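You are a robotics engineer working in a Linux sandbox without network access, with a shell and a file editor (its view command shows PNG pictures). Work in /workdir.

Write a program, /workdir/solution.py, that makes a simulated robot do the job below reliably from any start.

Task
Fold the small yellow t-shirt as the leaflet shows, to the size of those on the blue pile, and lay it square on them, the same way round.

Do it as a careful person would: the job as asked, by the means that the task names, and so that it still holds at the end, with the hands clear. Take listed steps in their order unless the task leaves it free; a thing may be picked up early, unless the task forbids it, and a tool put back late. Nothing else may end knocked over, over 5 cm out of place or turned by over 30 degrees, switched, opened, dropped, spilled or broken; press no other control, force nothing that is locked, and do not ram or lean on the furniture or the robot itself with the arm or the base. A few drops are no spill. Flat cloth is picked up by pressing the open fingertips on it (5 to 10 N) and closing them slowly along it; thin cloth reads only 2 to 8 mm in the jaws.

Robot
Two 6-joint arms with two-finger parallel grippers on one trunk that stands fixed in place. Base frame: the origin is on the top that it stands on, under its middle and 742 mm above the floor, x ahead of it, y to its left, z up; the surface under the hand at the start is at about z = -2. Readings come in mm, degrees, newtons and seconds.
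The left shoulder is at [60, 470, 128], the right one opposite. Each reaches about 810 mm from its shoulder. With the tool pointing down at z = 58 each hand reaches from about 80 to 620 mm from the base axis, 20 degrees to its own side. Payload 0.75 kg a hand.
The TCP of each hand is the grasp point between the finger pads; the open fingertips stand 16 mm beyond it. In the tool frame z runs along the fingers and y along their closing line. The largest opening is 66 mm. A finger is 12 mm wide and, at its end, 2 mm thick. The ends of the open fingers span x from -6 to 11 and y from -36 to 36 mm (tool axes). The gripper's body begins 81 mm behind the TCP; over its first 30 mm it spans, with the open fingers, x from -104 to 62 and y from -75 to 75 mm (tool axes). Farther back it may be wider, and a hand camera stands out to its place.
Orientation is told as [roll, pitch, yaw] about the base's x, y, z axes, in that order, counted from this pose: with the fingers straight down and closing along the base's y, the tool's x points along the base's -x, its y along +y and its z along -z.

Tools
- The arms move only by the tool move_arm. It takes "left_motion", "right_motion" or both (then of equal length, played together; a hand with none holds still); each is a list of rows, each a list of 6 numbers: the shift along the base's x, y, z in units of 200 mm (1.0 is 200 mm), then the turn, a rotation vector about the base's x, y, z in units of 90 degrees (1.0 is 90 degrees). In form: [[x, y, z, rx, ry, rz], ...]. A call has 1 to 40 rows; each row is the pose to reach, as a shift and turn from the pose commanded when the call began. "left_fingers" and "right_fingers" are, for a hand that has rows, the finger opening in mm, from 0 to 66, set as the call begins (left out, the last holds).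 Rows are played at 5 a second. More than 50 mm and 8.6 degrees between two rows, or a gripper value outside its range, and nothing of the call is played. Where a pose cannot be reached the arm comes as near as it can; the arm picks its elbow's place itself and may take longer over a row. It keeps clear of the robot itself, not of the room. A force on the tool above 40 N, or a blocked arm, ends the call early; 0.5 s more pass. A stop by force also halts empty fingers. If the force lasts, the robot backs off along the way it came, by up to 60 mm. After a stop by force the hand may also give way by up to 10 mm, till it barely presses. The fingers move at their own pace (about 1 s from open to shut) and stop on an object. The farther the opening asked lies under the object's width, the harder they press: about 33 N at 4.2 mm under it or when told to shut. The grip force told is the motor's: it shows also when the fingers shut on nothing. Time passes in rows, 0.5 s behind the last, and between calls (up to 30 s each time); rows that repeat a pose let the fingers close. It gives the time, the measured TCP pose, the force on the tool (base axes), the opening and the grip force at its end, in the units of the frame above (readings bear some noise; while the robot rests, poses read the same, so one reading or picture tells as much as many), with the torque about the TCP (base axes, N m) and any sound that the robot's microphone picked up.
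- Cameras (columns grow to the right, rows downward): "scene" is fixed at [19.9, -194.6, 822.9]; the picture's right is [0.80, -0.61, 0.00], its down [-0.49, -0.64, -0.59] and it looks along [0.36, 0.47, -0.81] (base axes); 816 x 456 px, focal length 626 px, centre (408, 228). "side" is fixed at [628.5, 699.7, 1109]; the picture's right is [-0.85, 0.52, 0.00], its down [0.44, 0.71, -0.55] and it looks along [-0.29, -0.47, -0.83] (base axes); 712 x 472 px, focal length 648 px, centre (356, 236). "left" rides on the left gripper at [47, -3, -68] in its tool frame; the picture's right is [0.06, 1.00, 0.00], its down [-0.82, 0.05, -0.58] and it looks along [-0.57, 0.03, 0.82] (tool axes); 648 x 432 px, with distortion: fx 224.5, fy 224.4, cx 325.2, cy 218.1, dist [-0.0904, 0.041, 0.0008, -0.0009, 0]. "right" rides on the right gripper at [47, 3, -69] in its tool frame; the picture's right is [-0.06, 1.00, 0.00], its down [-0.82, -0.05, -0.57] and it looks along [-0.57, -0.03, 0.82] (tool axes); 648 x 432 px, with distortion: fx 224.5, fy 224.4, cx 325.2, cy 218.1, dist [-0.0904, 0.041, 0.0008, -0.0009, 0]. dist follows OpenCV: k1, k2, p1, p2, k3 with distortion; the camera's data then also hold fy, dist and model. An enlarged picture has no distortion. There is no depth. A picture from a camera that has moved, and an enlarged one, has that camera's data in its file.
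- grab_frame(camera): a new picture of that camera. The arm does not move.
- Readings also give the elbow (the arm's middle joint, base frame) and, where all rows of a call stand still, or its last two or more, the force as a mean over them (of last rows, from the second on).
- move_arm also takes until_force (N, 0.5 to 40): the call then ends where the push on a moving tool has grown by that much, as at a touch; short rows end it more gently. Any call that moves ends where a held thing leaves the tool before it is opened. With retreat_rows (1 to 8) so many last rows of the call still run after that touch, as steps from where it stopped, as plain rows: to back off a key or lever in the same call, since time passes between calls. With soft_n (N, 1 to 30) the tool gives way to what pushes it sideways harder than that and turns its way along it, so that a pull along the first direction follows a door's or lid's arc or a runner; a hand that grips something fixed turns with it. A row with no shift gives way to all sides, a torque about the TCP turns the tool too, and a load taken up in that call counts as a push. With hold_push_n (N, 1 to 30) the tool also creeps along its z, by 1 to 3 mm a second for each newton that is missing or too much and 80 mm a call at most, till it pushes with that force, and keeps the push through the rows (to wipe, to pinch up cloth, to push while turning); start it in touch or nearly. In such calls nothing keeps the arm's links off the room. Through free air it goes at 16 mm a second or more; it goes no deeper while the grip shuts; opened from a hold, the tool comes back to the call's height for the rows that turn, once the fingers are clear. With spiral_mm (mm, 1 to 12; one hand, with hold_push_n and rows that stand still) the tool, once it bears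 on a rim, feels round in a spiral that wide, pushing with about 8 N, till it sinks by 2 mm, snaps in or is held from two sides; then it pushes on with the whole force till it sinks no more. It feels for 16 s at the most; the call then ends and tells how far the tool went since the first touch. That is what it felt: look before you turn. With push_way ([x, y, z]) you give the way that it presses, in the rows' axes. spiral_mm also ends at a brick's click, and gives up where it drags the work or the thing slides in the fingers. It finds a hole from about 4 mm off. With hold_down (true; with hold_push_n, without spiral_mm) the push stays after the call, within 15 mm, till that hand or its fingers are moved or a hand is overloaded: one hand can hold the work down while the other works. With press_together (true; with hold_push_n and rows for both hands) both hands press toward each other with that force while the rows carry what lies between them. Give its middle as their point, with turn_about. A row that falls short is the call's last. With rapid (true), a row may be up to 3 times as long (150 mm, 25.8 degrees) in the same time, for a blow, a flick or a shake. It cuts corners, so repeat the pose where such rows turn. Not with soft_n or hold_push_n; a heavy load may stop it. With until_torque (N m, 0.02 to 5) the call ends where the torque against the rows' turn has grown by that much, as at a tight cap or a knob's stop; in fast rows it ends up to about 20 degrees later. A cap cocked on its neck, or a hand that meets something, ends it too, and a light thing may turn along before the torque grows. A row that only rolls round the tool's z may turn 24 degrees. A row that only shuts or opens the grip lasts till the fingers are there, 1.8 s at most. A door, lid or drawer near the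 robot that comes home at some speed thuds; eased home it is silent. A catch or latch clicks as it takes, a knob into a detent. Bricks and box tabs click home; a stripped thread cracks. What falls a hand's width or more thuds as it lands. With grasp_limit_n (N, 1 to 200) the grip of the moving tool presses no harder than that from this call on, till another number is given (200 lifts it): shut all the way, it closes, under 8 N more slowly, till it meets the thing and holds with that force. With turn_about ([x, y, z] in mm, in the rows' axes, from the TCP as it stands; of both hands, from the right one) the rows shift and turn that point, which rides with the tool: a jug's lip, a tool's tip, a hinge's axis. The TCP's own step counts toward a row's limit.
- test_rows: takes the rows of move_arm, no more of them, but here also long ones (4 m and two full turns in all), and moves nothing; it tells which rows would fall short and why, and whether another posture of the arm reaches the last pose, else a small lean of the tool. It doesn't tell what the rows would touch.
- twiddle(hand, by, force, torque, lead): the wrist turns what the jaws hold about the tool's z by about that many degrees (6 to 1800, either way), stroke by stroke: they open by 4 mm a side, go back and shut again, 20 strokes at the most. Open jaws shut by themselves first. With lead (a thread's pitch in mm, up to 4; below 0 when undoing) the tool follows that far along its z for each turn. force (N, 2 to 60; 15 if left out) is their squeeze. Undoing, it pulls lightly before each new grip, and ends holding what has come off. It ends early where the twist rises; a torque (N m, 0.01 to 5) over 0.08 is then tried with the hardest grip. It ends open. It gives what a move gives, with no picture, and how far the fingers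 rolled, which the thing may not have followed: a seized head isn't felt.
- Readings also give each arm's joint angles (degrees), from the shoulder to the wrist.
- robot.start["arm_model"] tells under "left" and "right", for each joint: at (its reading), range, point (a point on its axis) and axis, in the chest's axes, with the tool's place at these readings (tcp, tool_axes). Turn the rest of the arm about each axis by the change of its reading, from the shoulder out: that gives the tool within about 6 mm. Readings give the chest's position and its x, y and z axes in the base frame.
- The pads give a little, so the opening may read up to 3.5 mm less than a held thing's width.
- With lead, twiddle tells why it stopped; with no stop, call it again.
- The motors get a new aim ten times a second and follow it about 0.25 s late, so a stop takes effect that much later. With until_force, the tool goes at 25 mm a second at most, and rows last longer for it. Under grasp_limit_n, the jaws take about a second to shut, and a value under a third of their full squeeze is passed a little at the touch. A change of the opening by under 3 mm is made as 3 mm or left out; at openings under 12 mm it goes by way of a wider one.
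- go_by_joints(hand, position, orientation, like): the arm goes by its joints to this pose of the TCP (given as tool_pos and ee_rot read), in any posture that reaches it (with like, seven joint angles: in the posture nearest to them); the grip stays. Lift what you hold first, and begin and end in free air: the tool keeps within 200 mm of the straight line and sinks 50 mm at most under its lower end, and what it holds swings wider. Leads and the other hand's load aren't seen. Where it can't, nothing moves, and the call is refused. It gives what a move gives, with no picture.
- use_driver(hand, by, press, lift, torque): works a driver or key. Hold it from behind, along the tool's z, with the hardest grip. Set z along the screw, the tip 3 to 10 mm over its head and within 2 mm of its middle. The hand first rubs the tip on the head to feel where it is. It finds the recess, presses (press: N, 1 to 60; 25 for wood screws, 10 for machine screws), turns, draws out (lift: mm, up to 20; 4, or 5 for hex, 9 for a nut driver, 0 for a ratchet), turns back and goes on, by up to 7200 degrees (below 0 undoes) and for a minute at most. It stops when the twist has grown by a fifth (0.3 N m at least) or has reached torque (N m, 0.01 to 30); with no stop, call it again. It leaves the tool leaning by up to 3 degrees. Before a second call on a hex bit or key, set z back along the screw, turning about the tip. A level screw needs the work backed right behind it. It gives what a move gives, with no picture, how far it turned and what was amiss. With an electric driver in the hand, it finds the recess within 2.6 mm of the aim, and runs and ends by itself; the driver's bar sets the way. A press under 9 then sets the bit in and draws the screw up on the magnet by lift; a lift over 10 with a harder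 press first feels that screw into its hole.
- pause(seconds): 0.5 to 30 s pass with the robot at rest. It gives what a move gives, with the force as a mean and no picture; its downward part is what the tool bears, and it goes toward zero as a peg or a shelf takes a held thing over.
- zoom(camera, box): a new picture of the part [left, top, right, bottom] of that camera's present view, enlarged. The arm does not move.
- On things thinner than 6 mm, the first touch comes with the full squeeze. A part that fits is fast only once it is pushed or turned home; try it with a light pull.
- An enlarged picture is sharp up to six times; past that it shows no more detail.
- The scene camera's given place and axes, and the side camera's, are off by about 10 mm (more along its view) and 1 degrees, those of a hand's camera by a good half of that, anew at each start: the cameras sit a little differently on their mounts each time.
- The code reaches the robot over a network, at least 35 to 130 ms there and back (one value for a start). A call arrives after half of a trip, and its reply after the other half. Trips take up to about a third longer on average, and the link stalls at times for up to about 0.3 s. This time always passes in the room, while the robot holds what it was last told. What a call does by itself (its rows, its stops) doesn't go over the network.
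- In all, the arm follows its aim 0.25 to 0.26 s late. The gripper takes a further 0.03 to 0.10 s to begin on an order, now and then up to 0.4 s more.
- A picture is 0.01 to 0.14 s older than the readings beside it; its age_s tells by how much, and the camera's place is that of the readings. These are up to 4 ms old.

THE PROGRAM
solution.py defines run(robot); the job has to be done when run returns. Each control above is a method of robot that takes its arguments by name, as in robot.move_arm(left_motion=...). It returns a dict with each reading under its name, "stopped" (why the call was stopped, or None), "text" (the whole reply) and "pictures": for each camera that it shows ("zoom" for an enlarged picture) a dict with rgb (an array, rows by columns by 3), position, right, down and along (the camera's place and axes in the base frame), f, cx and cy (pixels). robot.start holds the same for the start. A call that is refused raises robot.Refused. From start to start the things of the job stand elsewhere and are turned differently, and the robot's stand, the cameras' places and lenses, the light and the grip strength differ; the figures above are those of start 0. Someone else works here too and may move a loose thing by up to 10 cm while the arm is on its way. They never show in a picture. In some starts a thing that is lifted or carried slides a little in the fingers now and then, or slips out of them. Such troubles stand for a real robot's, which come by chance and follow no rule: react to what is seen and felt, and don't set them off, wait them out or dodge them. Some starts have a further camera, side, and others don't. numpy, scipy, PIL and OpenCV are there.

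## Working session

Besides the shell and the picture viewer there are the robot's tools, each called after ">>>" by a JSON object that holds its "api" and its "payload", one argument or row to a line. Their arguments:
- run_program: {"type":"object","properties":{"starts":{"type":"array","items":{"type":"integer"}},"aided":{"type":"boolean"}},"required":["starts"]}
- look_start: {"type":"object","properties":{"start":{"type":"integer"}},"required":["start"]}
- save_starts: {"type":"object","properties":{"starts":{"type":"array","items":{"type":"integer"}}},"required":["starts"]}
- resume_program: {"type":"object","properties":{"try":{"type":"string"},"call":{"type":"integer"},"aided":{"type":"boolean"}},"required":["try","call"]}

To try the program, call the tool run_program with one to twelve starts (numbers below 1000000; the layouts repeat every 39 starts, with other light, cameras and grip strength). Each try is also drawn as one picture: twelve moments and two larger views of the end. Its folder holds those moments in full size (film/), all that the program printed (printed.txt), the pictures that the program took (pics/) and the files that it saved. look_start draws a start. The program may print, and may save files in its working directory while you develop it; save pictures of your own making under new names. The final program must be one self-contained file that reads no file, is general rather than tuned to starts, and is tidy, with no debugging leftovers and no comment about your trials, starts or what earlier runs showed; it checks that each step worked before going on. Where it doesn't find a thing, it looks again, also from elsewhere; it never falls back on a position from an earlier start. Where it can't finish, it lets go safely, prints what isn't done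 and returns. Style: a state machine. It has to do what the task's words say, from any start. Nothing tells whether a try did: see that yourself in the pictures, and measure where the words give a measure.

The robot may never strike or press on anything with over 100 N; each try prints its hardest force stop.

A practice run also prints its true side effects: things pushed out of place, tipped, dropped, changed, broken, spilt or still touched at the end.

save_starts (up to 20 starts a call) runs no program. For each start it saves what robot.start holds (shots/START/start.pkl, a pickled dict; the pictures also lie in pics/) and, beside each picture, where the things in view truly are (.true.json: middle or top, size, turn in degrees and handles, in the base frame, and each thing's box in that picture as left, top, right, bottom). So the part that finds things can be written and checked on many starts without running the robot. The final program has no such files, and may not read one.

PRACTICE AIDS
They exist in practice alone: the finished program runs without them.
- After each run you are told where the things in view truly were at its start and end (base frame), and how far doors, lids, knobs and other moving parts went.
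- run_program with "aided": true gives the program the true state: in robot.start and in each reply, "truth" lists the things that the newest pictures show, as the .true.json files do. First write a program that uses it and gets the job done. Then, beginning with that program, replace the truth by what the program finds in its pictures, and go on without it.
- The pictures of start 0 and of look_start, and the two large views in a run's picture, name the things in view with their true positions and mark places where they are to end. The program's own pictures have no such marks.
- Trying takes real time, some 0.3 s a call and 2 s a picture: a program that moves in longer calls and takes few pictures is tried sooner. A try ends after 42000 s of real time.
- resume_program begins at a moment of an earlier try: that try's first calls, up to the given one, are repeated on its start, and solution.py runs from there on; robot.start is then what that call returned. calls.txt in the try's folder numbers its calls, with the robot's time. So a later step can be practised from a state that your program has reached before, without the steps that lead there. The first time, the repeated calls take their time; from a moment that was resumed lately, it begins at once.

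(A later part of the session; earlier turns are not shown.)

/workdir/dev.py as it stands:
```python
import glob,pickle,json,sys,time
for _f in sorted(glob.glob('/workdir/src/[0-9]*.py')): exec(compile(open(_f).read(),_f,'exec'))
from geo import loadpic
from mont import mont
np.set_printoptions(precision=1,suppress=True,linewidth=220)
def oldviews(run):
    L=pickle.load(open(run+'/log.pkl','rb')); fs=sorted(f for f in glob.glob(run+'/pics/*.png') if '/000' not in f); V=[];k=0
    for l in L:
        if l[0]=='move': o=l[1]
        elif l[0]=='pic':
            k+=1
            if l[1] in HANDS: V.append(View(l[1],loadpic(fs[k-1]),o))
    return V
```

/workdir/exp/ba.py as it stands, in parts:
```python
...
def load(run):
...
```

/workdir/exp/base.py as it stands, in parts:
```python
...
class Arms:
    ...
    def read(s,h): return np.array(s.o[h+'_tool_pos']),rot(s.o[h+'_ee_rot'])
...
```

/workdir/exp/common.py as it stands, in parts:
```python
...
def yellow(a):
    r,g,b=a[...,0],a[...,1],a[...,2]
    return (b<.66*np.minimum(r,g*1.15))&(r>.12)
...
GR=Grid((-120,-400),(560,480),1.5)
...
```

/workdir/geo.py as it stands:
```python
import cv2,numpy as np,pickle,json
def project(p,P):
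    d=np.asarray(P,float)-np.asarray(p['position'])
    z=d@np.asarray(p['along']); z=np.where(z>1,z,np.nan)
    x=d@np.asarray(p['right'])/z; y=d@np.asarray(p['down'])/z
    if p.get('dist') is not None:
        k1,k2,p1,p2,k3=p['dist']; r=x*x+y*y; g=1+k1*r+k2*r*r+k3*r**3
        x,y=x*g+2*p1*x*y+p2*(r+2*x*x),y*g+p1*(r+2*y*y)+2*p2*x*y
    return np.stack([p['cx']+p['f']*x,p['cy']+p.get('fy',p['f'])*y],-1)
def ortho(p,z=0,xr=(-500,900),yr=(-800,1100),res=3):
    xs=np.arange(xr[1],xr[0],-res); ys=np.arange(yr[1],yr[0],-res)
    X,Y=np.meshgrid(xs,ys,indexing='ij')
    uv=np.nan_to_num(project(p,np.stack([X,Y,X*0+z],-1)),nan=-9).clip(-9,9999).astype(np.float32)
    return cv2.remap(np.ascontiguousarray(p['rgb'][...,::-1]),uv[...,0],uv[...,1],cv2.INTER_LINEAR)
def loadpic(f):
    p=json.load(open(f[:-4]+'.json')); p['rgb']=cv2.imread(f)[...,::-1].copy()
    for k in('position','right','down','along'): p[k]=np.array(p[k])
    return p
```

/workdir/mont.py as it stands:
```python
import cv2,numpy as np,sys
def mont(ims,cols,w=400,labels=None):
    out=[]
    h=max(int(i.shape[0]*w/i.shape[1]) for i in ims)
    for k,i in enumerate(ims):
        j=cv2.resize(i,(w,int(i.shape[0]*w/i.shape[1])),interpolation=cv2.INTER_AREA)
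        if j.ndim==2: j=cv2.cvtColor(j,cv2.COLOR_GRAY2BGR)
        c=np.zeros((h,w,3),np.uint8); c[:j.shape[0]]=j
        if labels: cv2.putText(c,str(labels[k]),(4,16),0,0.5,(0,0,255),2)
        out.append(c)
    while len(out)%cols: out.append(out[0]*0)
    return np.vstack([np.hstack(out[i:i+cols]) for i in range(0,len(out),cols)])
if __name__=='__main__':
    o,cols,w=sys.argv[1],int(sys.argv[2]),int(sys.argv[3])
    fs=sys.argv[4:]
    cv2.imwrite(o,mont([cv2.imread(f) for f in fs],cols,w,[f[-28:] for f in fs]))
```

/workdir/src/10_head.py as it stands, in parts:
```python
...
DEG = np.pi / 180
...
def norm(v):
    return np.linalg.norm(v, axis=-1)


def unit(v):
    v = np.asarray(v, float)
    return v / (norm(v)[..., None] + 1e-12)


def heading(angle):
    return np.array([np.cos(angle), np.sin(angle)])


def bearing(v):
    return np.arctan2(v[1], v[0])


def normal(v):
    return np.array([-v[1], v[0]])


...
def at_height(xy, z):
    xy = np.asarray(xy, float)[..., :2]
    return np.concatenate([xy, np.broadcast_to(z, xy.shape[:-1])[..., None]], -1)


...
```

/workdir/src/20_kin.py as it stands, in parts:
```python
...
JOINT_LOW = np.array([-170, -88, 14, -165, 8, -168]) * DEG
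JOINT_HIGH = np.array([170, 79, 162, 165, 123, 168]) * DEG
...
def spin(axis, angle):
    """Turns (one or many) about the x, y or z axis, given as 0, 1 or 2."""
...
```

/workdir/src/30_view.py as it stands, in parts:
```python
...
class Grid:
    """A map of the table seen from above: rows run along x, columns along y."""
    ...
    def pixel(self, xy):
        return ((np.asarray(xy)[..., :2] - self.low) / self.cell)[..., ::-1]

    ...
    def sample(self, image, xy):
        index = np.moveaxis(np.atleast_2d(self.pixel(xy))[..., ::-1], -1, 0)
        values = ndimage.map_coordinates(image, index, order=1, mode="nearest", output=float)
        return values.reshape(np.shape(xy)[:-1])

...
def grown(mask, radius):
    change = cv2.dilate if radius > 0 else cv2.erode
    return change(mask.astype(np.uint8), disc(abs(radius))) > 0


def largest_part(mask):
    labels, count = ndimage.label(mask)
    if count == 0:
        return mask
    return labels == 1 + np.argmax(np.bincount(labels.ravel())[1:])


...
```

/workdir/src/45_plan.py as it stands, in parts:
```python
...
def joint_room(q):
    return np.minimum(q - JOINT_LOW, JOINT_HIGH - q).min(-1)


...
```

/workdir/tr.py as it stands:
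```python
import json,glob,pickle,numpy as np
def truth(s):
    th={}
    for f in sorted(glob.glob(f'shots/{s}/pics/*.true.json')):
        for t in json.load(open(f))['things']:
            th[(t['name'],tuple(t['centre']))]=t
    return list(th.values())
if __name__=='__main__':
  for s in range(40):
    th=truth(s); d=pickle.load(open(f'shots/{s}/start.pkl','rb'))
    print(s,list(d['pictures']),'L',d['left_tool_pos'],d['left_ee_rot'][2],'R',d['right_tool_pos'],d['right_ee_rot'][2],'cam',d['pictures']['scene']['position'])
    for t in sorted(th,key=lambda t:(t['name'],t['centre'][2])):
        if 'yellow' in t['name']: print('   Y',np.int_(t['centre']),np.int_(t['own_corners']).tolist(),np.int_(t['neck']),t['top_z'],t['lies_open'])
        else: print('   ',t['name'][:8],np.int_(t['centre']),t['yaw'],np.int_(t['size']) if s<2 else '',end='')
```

View /workdir/v/a.jpg

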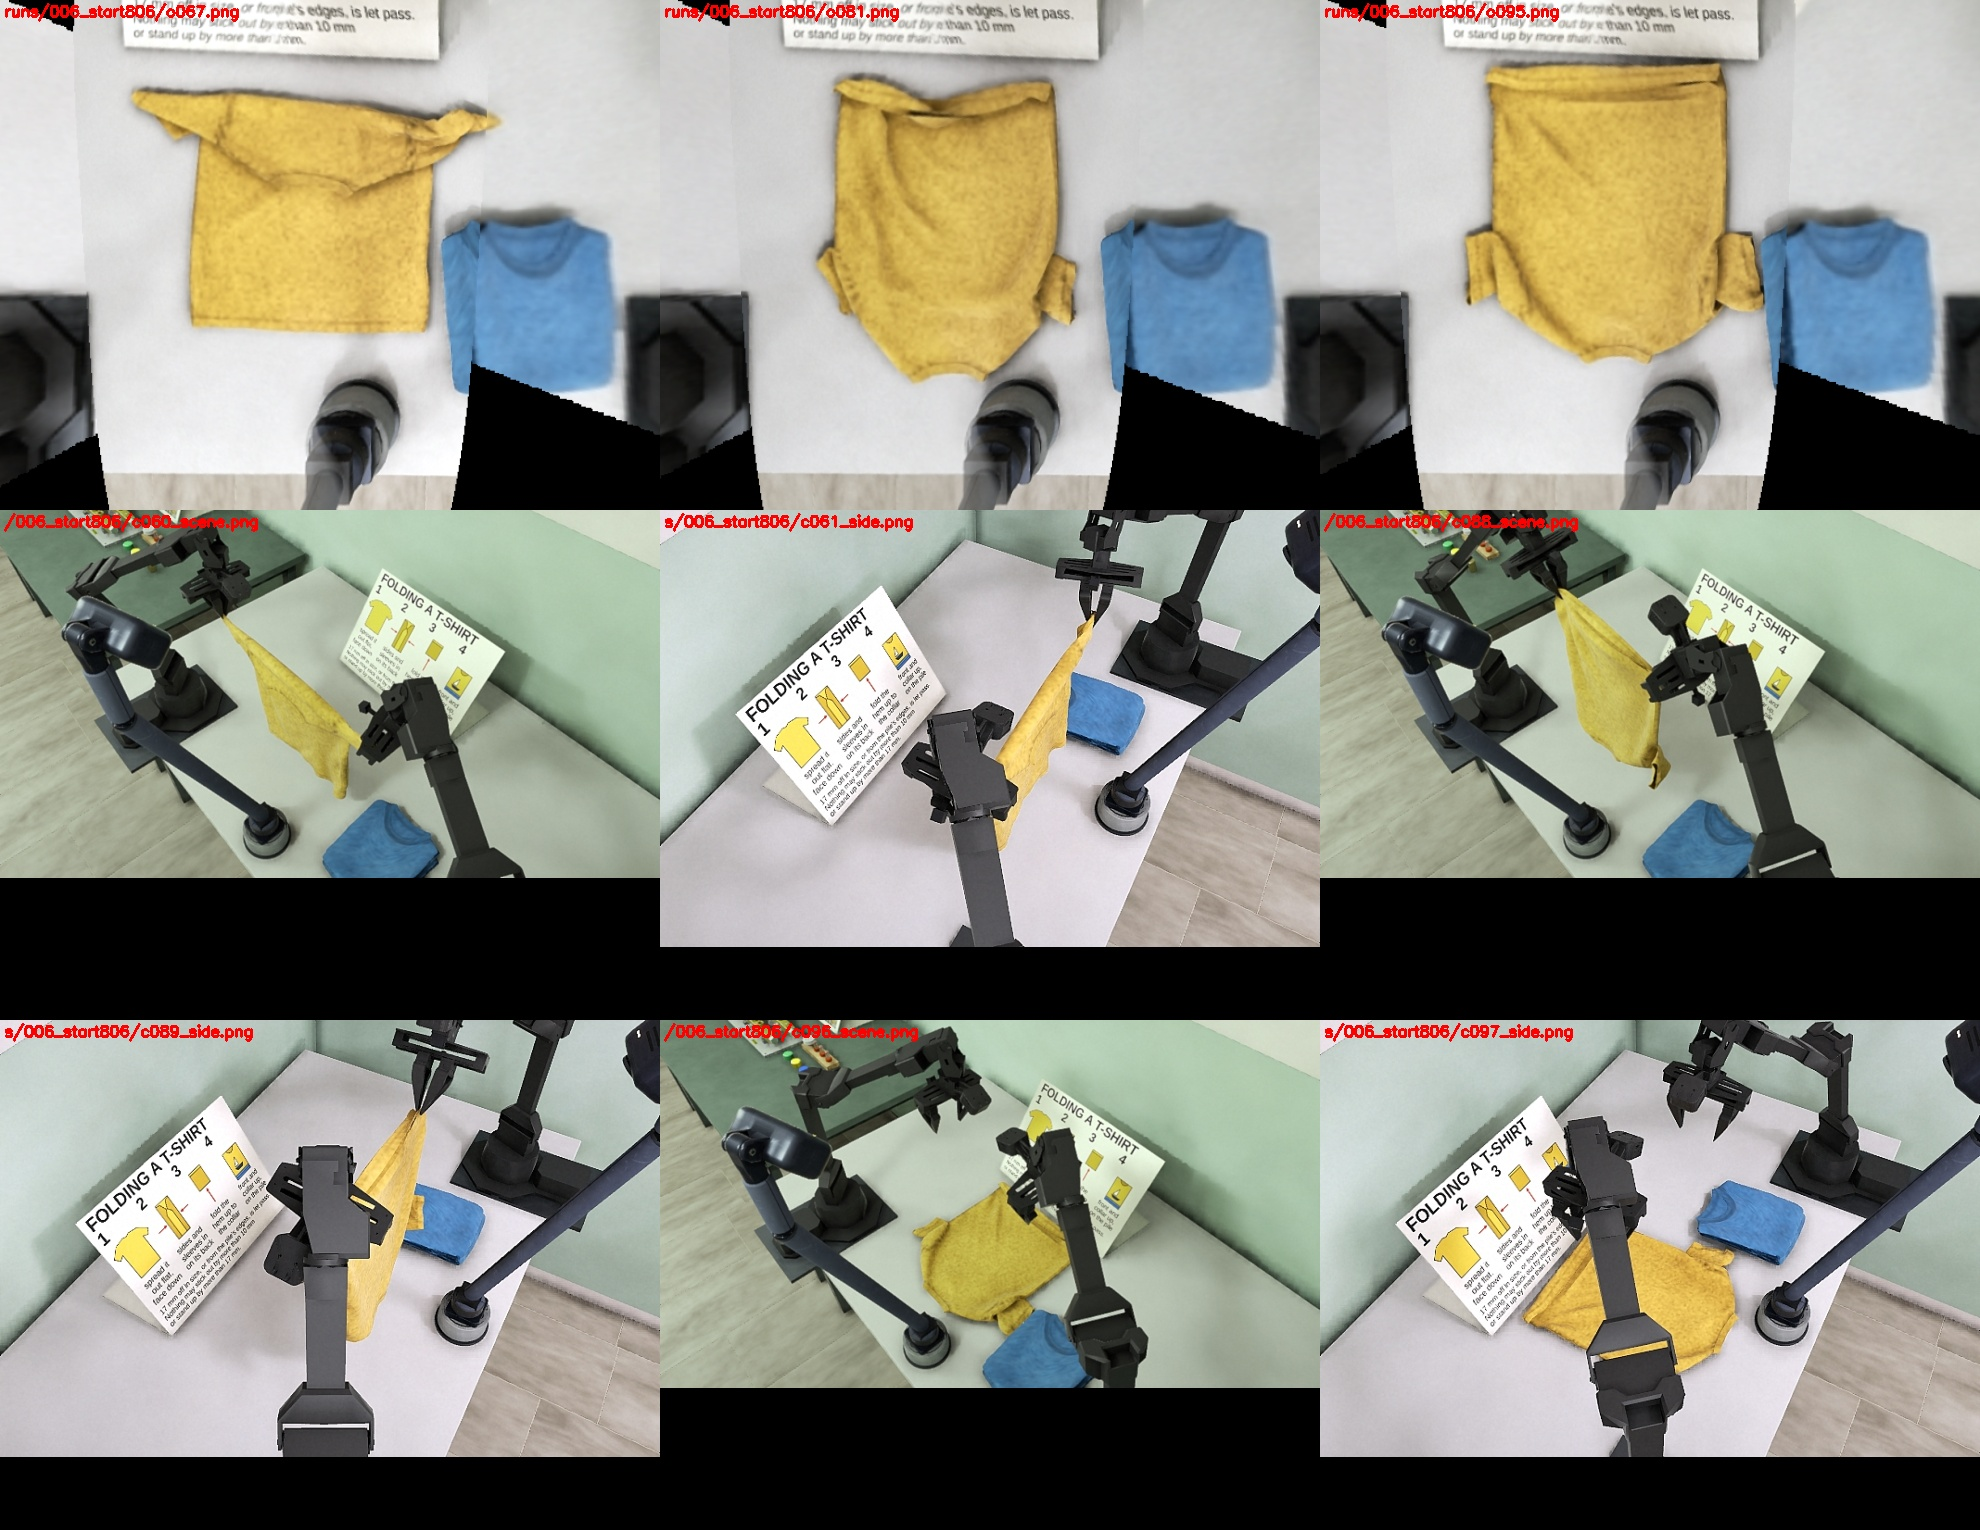

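View /workdir/v/b.jpg

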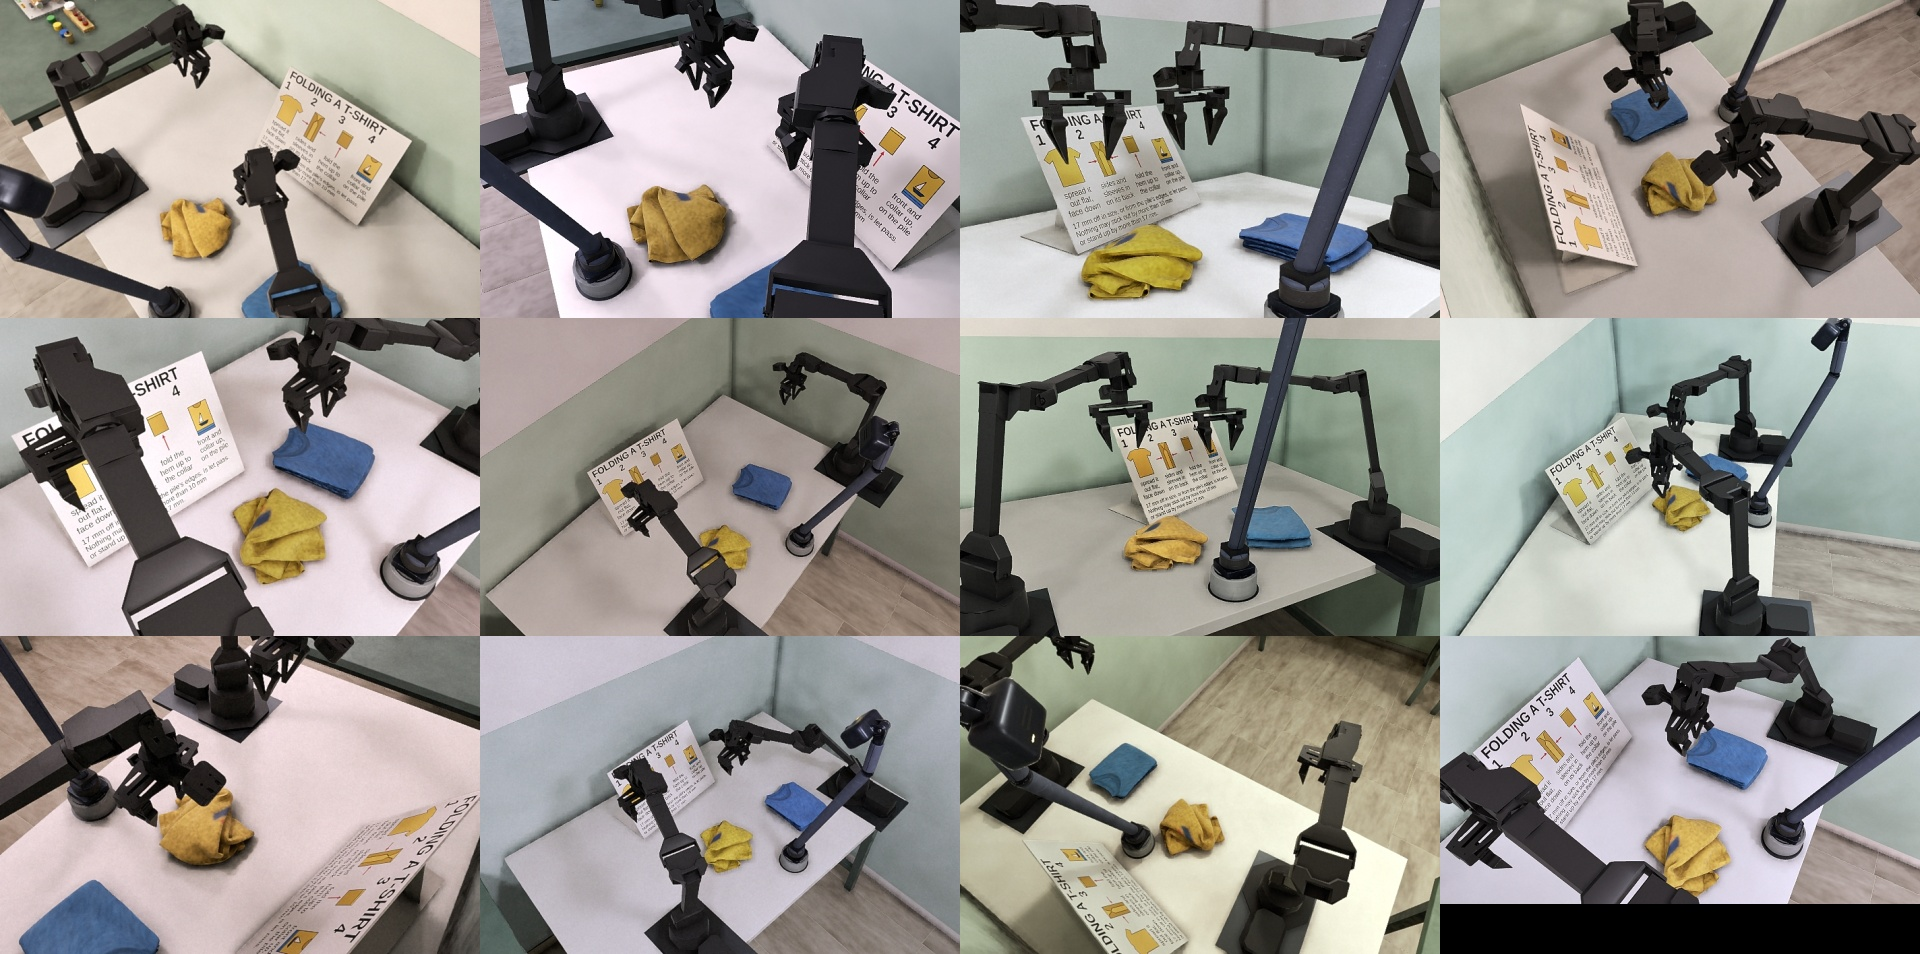

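```bash
cd /workdir && cat > exp/fit.py <<'EOF'
exec(open('/workdir/dev.py').read())
from tr import truth
from geo import project
G=Grid((-260,-480),(640,640),4.)
half=np.array([(0,158),(245,158),(220,205),(300,252),(365,158),(420,45)],float); T=np.r_[half,half[::-1]*[1,-1]]-[210,0]
B=np.concatenate([np.linspace(a,b,int(norm(a-b)/25)+2)[:-1] for a,b in zip(T,np.roll(T,-1,0))]); B=np.r_[B,B*.7,B[::3]*.35]
ims=[]
for s in range(39):
    th=truth(s); st=pickle.load(open(f'shots/{s}/start.pkl','rb'))
    im=0
    for c in('scene','side'):
        p=st['pictures'][c]; uv=np.nan_to_num(project(p,at_height(G.xy,-4)),nan=-9).clip(-9,9999).astype(np.float32); im=np.maximum(im,cv2.remap(p['rgb'][...,::-1].copy(),uv,None,1))
    x,y=G.xy[...,0],G.xy[...,1]; mir=s in(2,9,16,17,29,34,37)
    ob=(norm(G.xy)<52)|((abs(x)<160)&(abs(y)>362))|(x<-70)|(x>(470 if mir else 630))|(y<-470)|(y>630)
    for t in th:
        if 'size' in t:
            d=heading(t['yaw']*DEG); c=np.array(t['centre'][:2]); ob|=(abs((G.xy-c)@d)<t['size'][0]/2)&(abs((G.xy-c)@normal(d))<t['size'][1]/2)
    D=(ndimage.distance_transform_edt(~ob)-ndimage.distance_transform_edt(ob))*4
    C=Grid((100,-300),(440,400),8).xy.reshape(-1,2); out=[]
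    for a in range(0,360,15):
        R=spin(2,a*DEG)[:2,:2]; sc=G.sample(D,C[:,None]+B@R.T).min(1); k=np.argmax(np.minimum(sc,20)-abs(C[:,1])*.03); out.append((sc[k],C[k],R))
    print('%2d'%s,' '.join('%3d'%o[0] for o in out))
    im=np.ascontiguousarray(im); im[ob]=im[ob]*.75
    for sel,col in((range(9,16),(0,0,255)),([21,22,23,0,1,2,3],(255,0,0))):
        o=max((out[i] for i in sel),key=lambda o:o[0]); cv2.polylines(im,[np.int32(G.pixel(o[1]+T@o[2].T))],True,col,1)
    ims.append(im[::-1,::-1].copy())
cv2.imwrite('v/a.jpg',mont(ims,7,280,list(range(39))))
print('  ',' '.join('%3d'%a for a in range(0,360,15)))
EOF
python3 exp/fit.py
```

```text
 0   0  21  10 -22   7  -8   2  -7 -21 -23 -13   2 -18 -16  -5  10  18  -8 -14 -15  -7  -5 -11 -20
 1   9  20  17  11  18  -9  22  24  11  -5  -3  13  16   9  10  21  19  -6  14  -1   7  23   7   5
 2   6  -1  -8  10  -9 -18 -12  -4   7   7   6  -8  -2  -6 -18  -5   7  23   6 -19 -15 -13  14  17
 3  -6   9  -3 -20 -24 -25 -11   1 -10 -19 -26 -15 -16 -17  -9  -5  -5 -16 -17 -18 -19  -9 -21 -15
 4  -6   3  -8  -6   2 -19  -4 -10 -17 -19 -18 -15  -7   8  -9  -7  -5 -24 -11 -19 -24  -5 -19  -6
 5  -6  -9 -12 -12 -12 -12 -10 -12 -12 -21 -24  -6 -12 -12 -15 -17 -14  -6 -12 -16 -15 -13 -13 -10
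 6  21  20  23  -5  -5   5  22  20  18   4   8  20   9   3  22  20  24   7  -4  -9  20  22  15  12
 7  -6 -20 -40 -35 -25 -27 -30 -34 -44 -36 -28 -21 -24 -21 -24 -27 -30 -32 -44 -28 -31 -28 -29 -14
 8 -10  17  21 -13 -34 -27  -8   4 -16 -20 -15   5 -10 -22 -17  -8  15   3 -17 -11  -7   1  -7 -16
 9   6  -1 -13 -12 -12 -18 -12  -6   7   7   6 -19 -10  -6 -18  -5  -8  -5  -1 -19 -15 -25   0  17
10  -6  -5  -7  -9  -8   1  -8  -8 -12 -17  -5   8  12  -8 -12  -9  -8  -4  -1  -3   7  -7  -5 -11
11  10  21   9  21  18   9  22  20  11   7   4  10  22  16  17  20  20  10  26  -1  10  17  15  21
12  10  20  19 -13 -10 -14  12  19  11  -5 -17   0  -2  -8  11  11  10   5  -6 -16  -4   0  -7   5
13  20  20  20   9   7   5  22  20  13  11   7  20  15  -7  12  21  20  23   9   5  23  14  10  -1
14  -6 -18 -15 -19 -20 -19 -20  -1   0 -19 -18 -21 -20 -12 -11 -21 -15 -19 -18 -19 -22 -20  -8  -7
15  -2   5  -2 -21 -26 -29 -13   0 -10 -19 -22 -19 -14 -16 -10 -10 -12 -14 -20 -18 -25 -17 -22 -18
16   6   0 -13   5 -12 -18 -12  -4   7   7   6 -14  -2  -6 -19  -5   3  17   6 -19 -15 -19  14  17
17   6   0  -5  10  -5 -18 -12  -4   7   7   6  -1   6  -6 -18  -5  11  24   6 -18 -15  -9  14  17
18   0  18  14  10  18 -13  17  18   7  -5 -10   3   6   9   5  16  21  13  10  -1  -4   6  -7   0
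19  15  20  20  20  18   9  22  20  13   7   8  17  14  16  14  20  24  14  25  -1  16  22  11  21
20  -6 -15 -28 -37 -17 -19 -24 -26 -33 -25 -27 -21 -21 -21 -17 -20 -17 -29 -29 -21 -25 -17 -16 -10
21   0  10   9 -11 -18 -21  -6  15  10 -12 -19 -15   0  -3   1  -4  -5  -7 -14 -18  -6   6  -4  -1
22  21  21  18  10  18  13  20  16  16   8  20  20  -2   5  20  21  22   9  23   3  21  22  17  21
23 -10 -26 -36 -16 -12  -8 -14 -34 -15 -12 -12 -12 -12 -12 -12 -27 -47 -27  -8  -8 -17 -41 -18 -12
24  26  20  22  25  25  20  20  25  27  22  26  21  26  21  25  22  23  27  25  20  22  21  22  24
25   0  12  -8 -13   6 -19  -4   8  -7 -12 -18  -7 -21 -14  -4   3   6 -23 -19 -18 -17  -1  -1  -1
26  15  21  22 -14  -8 -10  20  19   7  -4  -9  10   4 -10  15  17  19   5  -6 -15   7  14   4   5
27  -6 -19 -16 -21 -27 -19 -27 -10  -9 -19 -25 -22 -20 -17 -16 -25 -22 -21 -20 -19 -25 -22 -13 -10
28  15  20  12 -12  12 -10  22  20  11  -4  -4  17  -5   8  15  21  19  -7  -8  -6  10  17   7   5
29   6  -1 -13  -4 -12 -18 -12  -6   7   7   1 -24 -10  -6 -18  -7  -5   7   6 -19 -15 -25   6  17
30  13   5   9  20  18  -6   6   7   9  -3  -2   8  22  13  17  21  -4  19  26  -1 -11   0  15  20
31  10  21   8 -13 -10  -8   4  -5 -13 -15 -13  -4 -16 -32  -9  12  14  -8 -11 -19  -4  -5 -14 -14
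32  19  21  10   0  18  -1  22  15   7   4   8  20  -8   8  18  20  22  -8  12  -1  20  19   7   9
33  -6 -13 -15 -12 -12 -12 -12 -16 -15 -12 -12   0 -10 -12 -12 -21 -12 -12 -12 -12 -14 -12  -8 -10
34   0 -29 -22 -12 -12 -20 -12 -12   0  -4 -17 -24 -18  -6 -21 -23 -20  -9  -4 -22 -32 -28   0  17
35   0   9   4  18  17 -11  15  18   3  -4  -8  -5  16  13  -3  18  17   5  18  -1  -9   1   0  -1
36  22  19  17  -8  17   4  22  23  13   4  14  20   0   4  22  20  22   3  10  -6  19  22  13   9
37   6   0   8  13   2 -18 -12  -4   7   7   6  -1  10  -6 -19  -5  11  20   6 -19 -15  -9  14  17
38  -6  -1 -18 -29 -27 -21 -19 -10 -20 -19 -18 -20 -20 -21  -9 -13 -14 -26 -21 -19 -25  -9 -13 -10
     0  15  30  45  60  75  90 105 120 135 150 165 180 195 210 225 240 255 270 285 300 315 330 345
```

View /workdir/v/a.jpg

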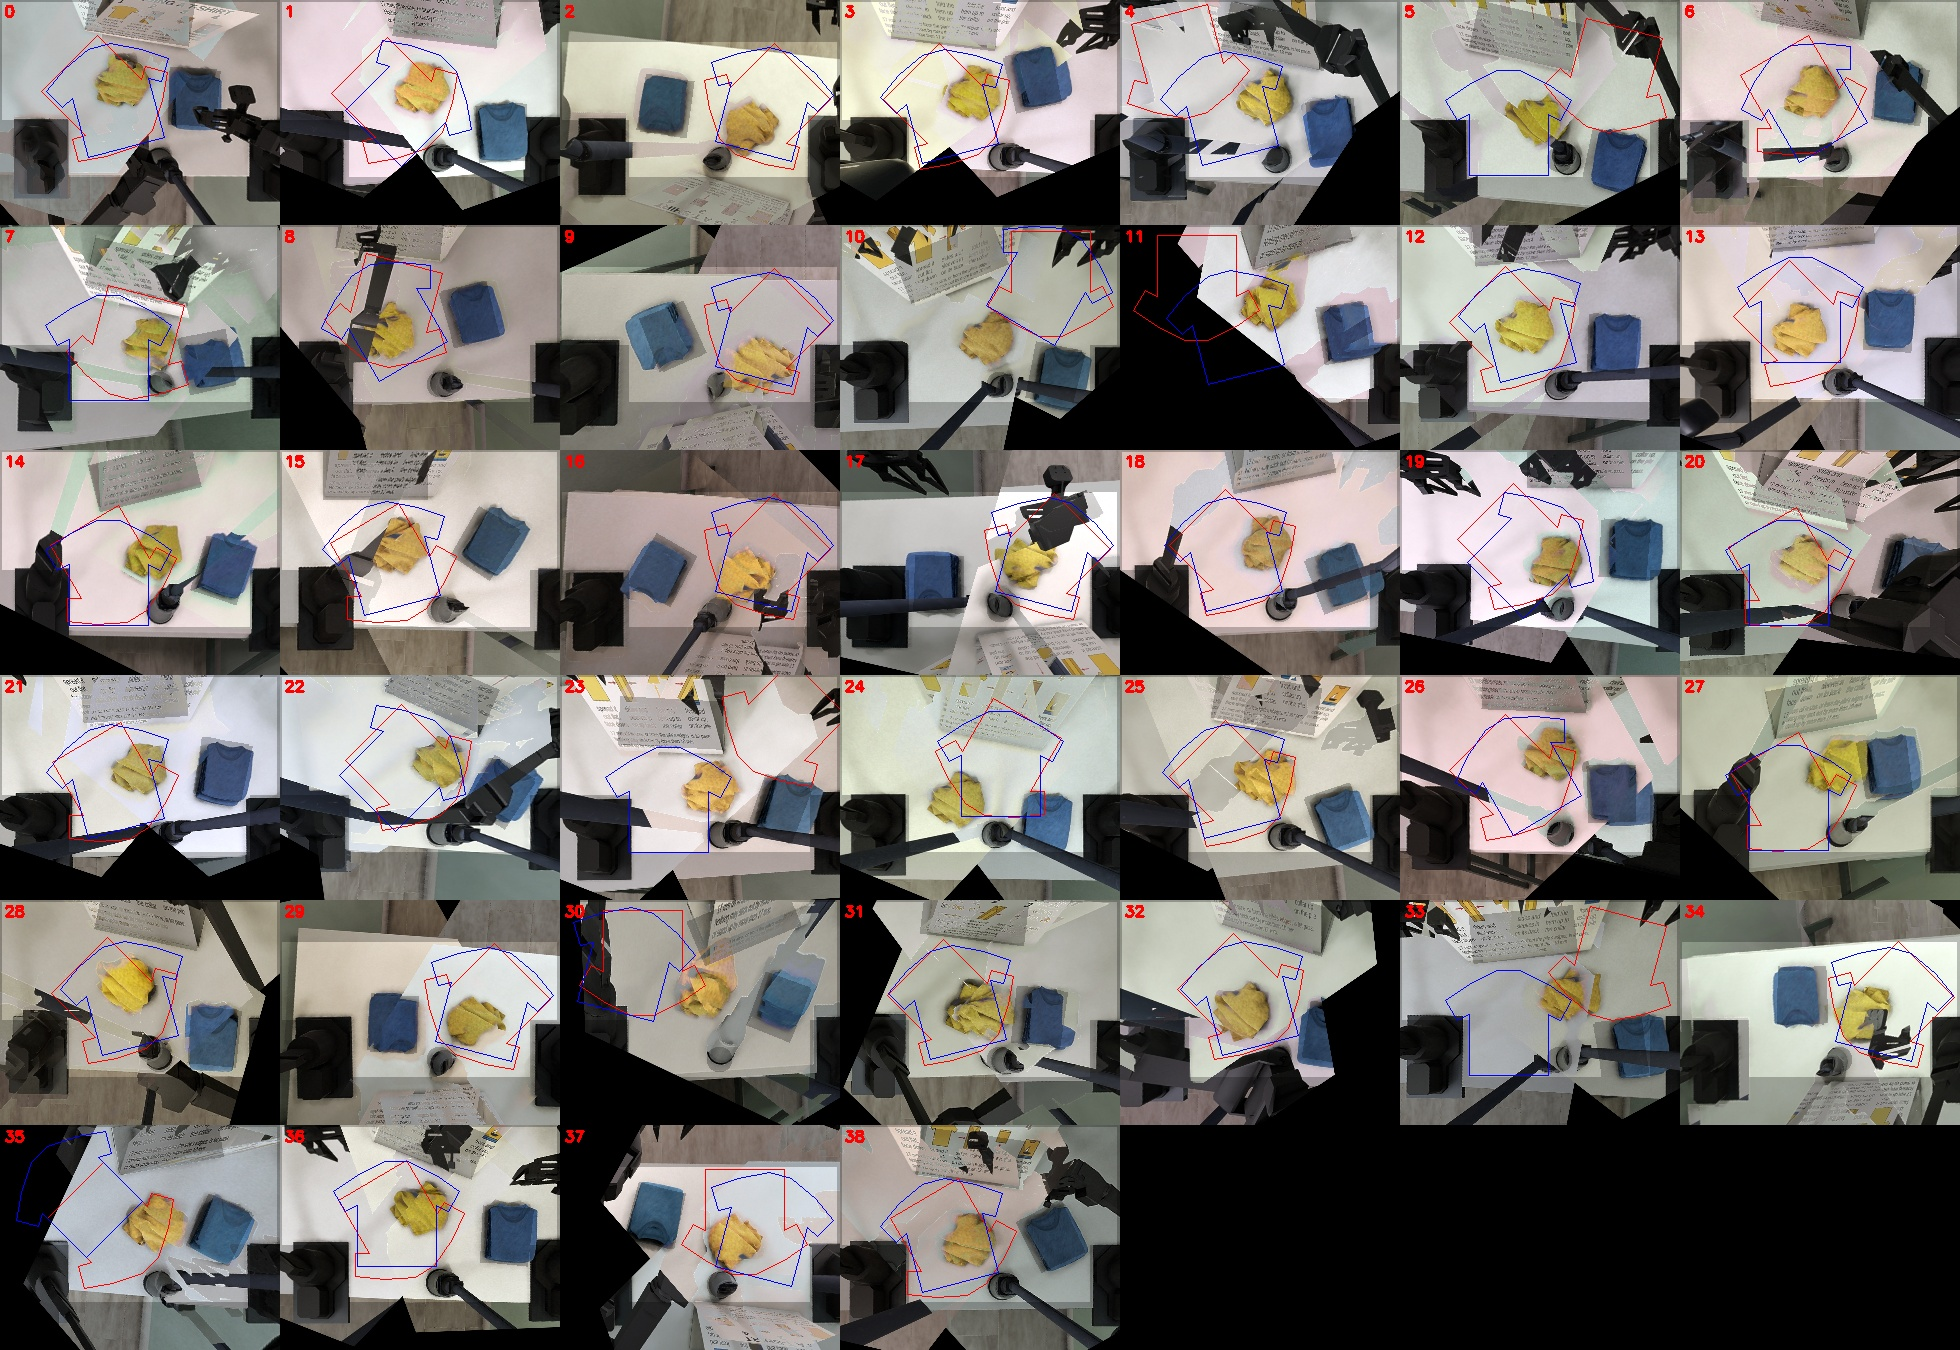

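```bash
cd /workdir && python3 - <<'EOF'
s=open('src/45_plan.py').read()
s=s.replace('''    return np.minimum(q - JOINT_LOW, JOINT_HIGH - q).min(-1)
''','''    """How far the joints are from their limits, and the elbow from sticking out over the robot's side."""
    elbow_in = 0.2 + np.sin(q[..., 1]) * abs(np.sin(q[..., 0]))
    return np.minimum(np.minimum(q - JOINT_LOW, JOINT_HIGH - q).min(-1), elbow_in)
''')
open('src/45_plan.py','w').write(s)
EOF
cat > src/60_cloth.py <<'EOF'


# ---------------------------------------------------------------- the shirt's shape

# The flat shirt in its own frame: u runs from the hem to the collar, v across from the middle.
HALF_HEM, SHIRT_LENGTH = 158.0, 420.0
HALF_BODY = np.array([(0, HALF_HEM), (360, HALF_HEM), (SHIRT_LENGTH, 45)])
BODY = np.r_[HALF_BODY, HALF_BODY[::-1] * [1, -1]]


class Frame:
    """A place and a direction on the table."""

    def __init__(self, origin, angle):
        self.origin, self.angle = np.array(origin, float), angle
        self.along, self.across = heading(angle), normal(heading(angle))

    def place(self, local):
        return self.origin + np.asarray(local, float) @ [self.along, self.across]

    def local(self, xy):
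        return (np.asarray(xy)[..., :2] - self.origin) @ np.transpose([self.along, self.across])


def along_polyline(corners, step):
    corners = np.asarray(corners, float)
    return np.concatenate([np.linspace(a, b, 1 + int(norm(a - b) / step), endpoint=False)
                           for a, b in zip(corners, corners[1:])])


class Outline:
    """What a thing covers of the table."""

    def __init__(self, grid, mask):
        self.grid, self.mask = grid, mask
        self.points = grid.xy[mask]
        self.area = len(self.points) * grid.cell ** 2
        inside, outside = (cv2.distanceTransform(np.uint8(part), cv2.DIST_L2, 5) for part in (mask, ~mask))
        self.field = cv2.GaussianBlur(inside - outside - (mask - 0.5), (0, 0), 1) * grid.cell
        contour = max(cv2.findContours(np.uint8(mask), cv2.RETR_EXTERNAL, cv2.CHAIN_APPROX_NONE)[0], key=len)
        self.rim = grid.place(contour[:, 0])
        self.bends = grid.place(cv2.approxPolyDP(contour, 7 / grid.cell, True)[:, 0])

    def depth(self, xy):
        """How far inside the outline these places lie."""
        return self.grid.sample(self.field, xy)

    def inward(self, tip, reach=40):
        """The way into the cloth from a place on its rim, and the share of the cloth around that place."""
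        near = self.points[norm(self.points - tip) < reach]
        return unit(near.mean(0) - tip), len(near) * self.grid.cell ** 2 / (np.pi * reach ** 2)

    def farthest(self, way, around, reach):
        near = self.rim[norm(self.rim - around) < max(reach, norm(self.rim - around).min() + 5)]
        return near[np.argmax(near @ way)]

    def tips(self):
        """The outline's corners, each with the share of cloth around it."""
        shares = [self.inward(bend)[1] for bend in self.bends]
        return [(bend, share) for bend, share in zip(self.bends, shares) if share < 0.43]

    def fit(self, frame, rim):
        """Moves the frame so that these points of its own lie on the rim; gives their depths too."""
        def depths(x):
            return self.depth(Frame(frame.origin + x[:2], frame.angle + x[2] / 200).place(rim))
        x = least_squares(depths, np.zeros(3), loss="cauchy", f_scale=3, max_nfev=25).x
        return Frame(frame.origin + x[:2], frame.angle + x[2] / 200), depths(x)


def find_hem(cloth):
    """The frame of the straight end that looks most like the hem, and how well it does (0 to 1)."""
    sides = [along_polyline([(5, side * HALF_HEM), (170, side * HALF_HEM)], 10) for side in (1, -1)]
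    end = along_polyline([(0, 5 - HALF_HEM), (0, HALF_HEM)], 10)
    best = (None, 0.0)
    for (a, _), (b, _) in itertools.permutations(cloth.tips(), 2):
        frame = Frame((a + b) / 2, bearing(normal(b - a)))
        if not 250 < norm(a - b) < 345 or cloth.depth(frame.place((80, 0))) < 30:
            continue
        frame, depths = cloth.fit(frame, np.concatenate([*sides, end]))
        parts = np.split(np.exp(-(depths / 10) ** 2), [len(sides[0]), 2 * len(sides[0])])
        likeness = np.prod([part.mean() for part in parts]) ** (1 / 3)
        best = max(best, (frame, likeness), key=lambda found: found[1])
    return best
EOF
cat > exp/t1.py <<'EOF'
exec(open('/workdir/dev.py').read()); exec(open('exp/common.py').read())
def load(f):
    im=np.float32(cv2.imread(f)[::-1,::-1,::-1])/210; m=yellow(cv2.GaussianBlur(im,(0,0),.8)); return im,Outline(GR,ndimage.binary_fill_holes(largest_part(grown(grown(m,-1),1))))
for f in sorted(glob.glob('runs/006*/o0[5-9]*.png')):
    im,c=load(f); t0=time.time(); fr,l=find_hem(c); print(f,int(c.area),round(l,2),round(time.time()-t0,2))
    if l>.5:
        L=fr.local(c.rim); print(L.min(0),L.max(0),[np.ptp(L[abs(L[:,0]-u)<3,1]).round() for u in range(20,220,30)]); t=pickle.load(open(f[:-3]+'pkl','rb')); print(fr.local(np.array(t['own_corners']+[t['neck']])))
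EOF
python3 exp/t1.py
```

```text
runs/006_start660/o053.png 56630 0.37 0.03
runs/006_start660/o067.png 56596 0.37 0.07
runs/006_start660/o081.png 58360 0.66 0.04
[  -3.4 -160.7] [245.1 159.4] [np.float64(311.0), np.float64(317.0), np.float64(308.0), np.float64(283.0), np.float64(233.0), np.float64(190.0), np.float64(167.0)]
[[  15.9 -158. ]
 [ 193.5  -90.9]
 [ 195.   -25.1]
 [  61.1  122.2]
 [  48.9   55.9]]
runs/006_start660/o095.png 75354 0.65 0.03
[ -10.4 -188.3] [266.1 169.9] [np.float64(305.0), np.float64(319.0), np.float64(330.0), np.float64(324.0), np.float64(329.0), np.float64(321.0), np.float64(293.0)]
[[ 204.  -147.2]
 [  52.3  -37.2]
 [  42.9  159.7]
 [ 217.3  103.8]
 [ 146.3  128.2]]
runs/006_start703/o053.png 42194 0.39 0.04
runs/006_start703/o067.png 53295 0.36 0.05
runs/006_start703/o081.png 64779 0.52 0.03
[ -12.3 -162.4] [238.4 159.8] [np.float64(317.0), np.float64(292.0), np.float64(275.0), np.float64(263.0), np.float64(256.0), np.float64(290.0), np.float64(293.0)]
[[ 159.3  104.2]
 [ -13.1 -132.2]
 [   9.1  164.8]
 [ 201.8 -139.6]
 [ 213.7   99.7]]
runs/006_start703/o095.png 61598 0.62 0.04
[ -18.4 -164.9] [227.1 159.1] [np.float64(323.0), np.float64(290.0), np.float64(273.0), np.float64(258.0), np.float64(308.0), np.float64(305.0), np.float64(284.0)]
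[[ 151.5   98.4]
 [ -18.9 -143.8]
 [  10.2  163.8]
 [ 168.2 -149.3]
 [ 204.7   91.4]]
runs/006_start806/o053.png 48921 0.02 0.06
runs/006_start806/o067.png 103232 0.98 0.03
[  -1.5 -246.5] [315.  241.8] [np.float64(317.0), np.float64(318.0), np.float64(318.0), np.float64(315.0), np.float64(315.0), np.float64(314.0), np.float64(312.0)]
[[   6.8  153.7]
 [   8.1 -156.4]
 [ 281.  -226.1]
 [ 297.7  236.5]
 [ 197.    -0.3]]
runs/006_start806/o081.png 107691 0.6 0.07
[  -7.5 -191.1] [335.4 226.8] [np.float64(320.0), np.float64(329.0), np.float64(352.0), np.float64(370.0), np.float64(374.0), np.float64(367.0), np.float64(386.0)]
[[ 289.5 -177.4]
 [   6.1 -138.2]
 [   9.9  154. ]
 [ 310.   101. ]
 [ 173.1  213.1]]
runs/006_start806/o095.png 122564 0.96 0.05
[  -2.1 -193.6] [398.4 202.6] [np.float64(317.0), np.float64(314.0), np.float64(311.0), np.float64(312.0), np.float64(312.0), np.float64(312.0), np.float64(311.0)]
[[  22.5 -165.8]
 [  20.4  145.3]
 [ 324.3  196.5]
 [ 299.2 -189.1]
 [ 388.2    3.5]]
runs/006_start847/o053.png 56605 0.44 0.03
runs/006_start847/o067.png 57834 0.54 0.05
[  -2.  -159.4] [237.9 168.1] [np.float64(326.0), np.float64(308.0), np.float64(275.0), np.float64(252.0), np.float64(239.0), np.float64(263.0), np.float64(231.0)]
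[[   5.5  147.1]
 [ 122.6  -25.7]
 [ 203.   118.1]
 [  13.3 -153.9]
 [ 195.8   -8.3]]
runs/006_start847/o081.png 61978 0.44 0.08
runs/006_start847/o095.png 79454 0.72 0.04
[ -10.1 -157.2] [300.5 154.6] [np.float64(305.0), np.float64(311.0), np.float64(306.0), np.float64(303.0), np.float64(291.0), np.float64(288.0), np.float64(294.0)]
[[  16.  -140.7]
 [ 295.9 -120.2]
 [ 218.4   54.8]
 [  97.3   54.4]
 [ 157.   125.2]]
```

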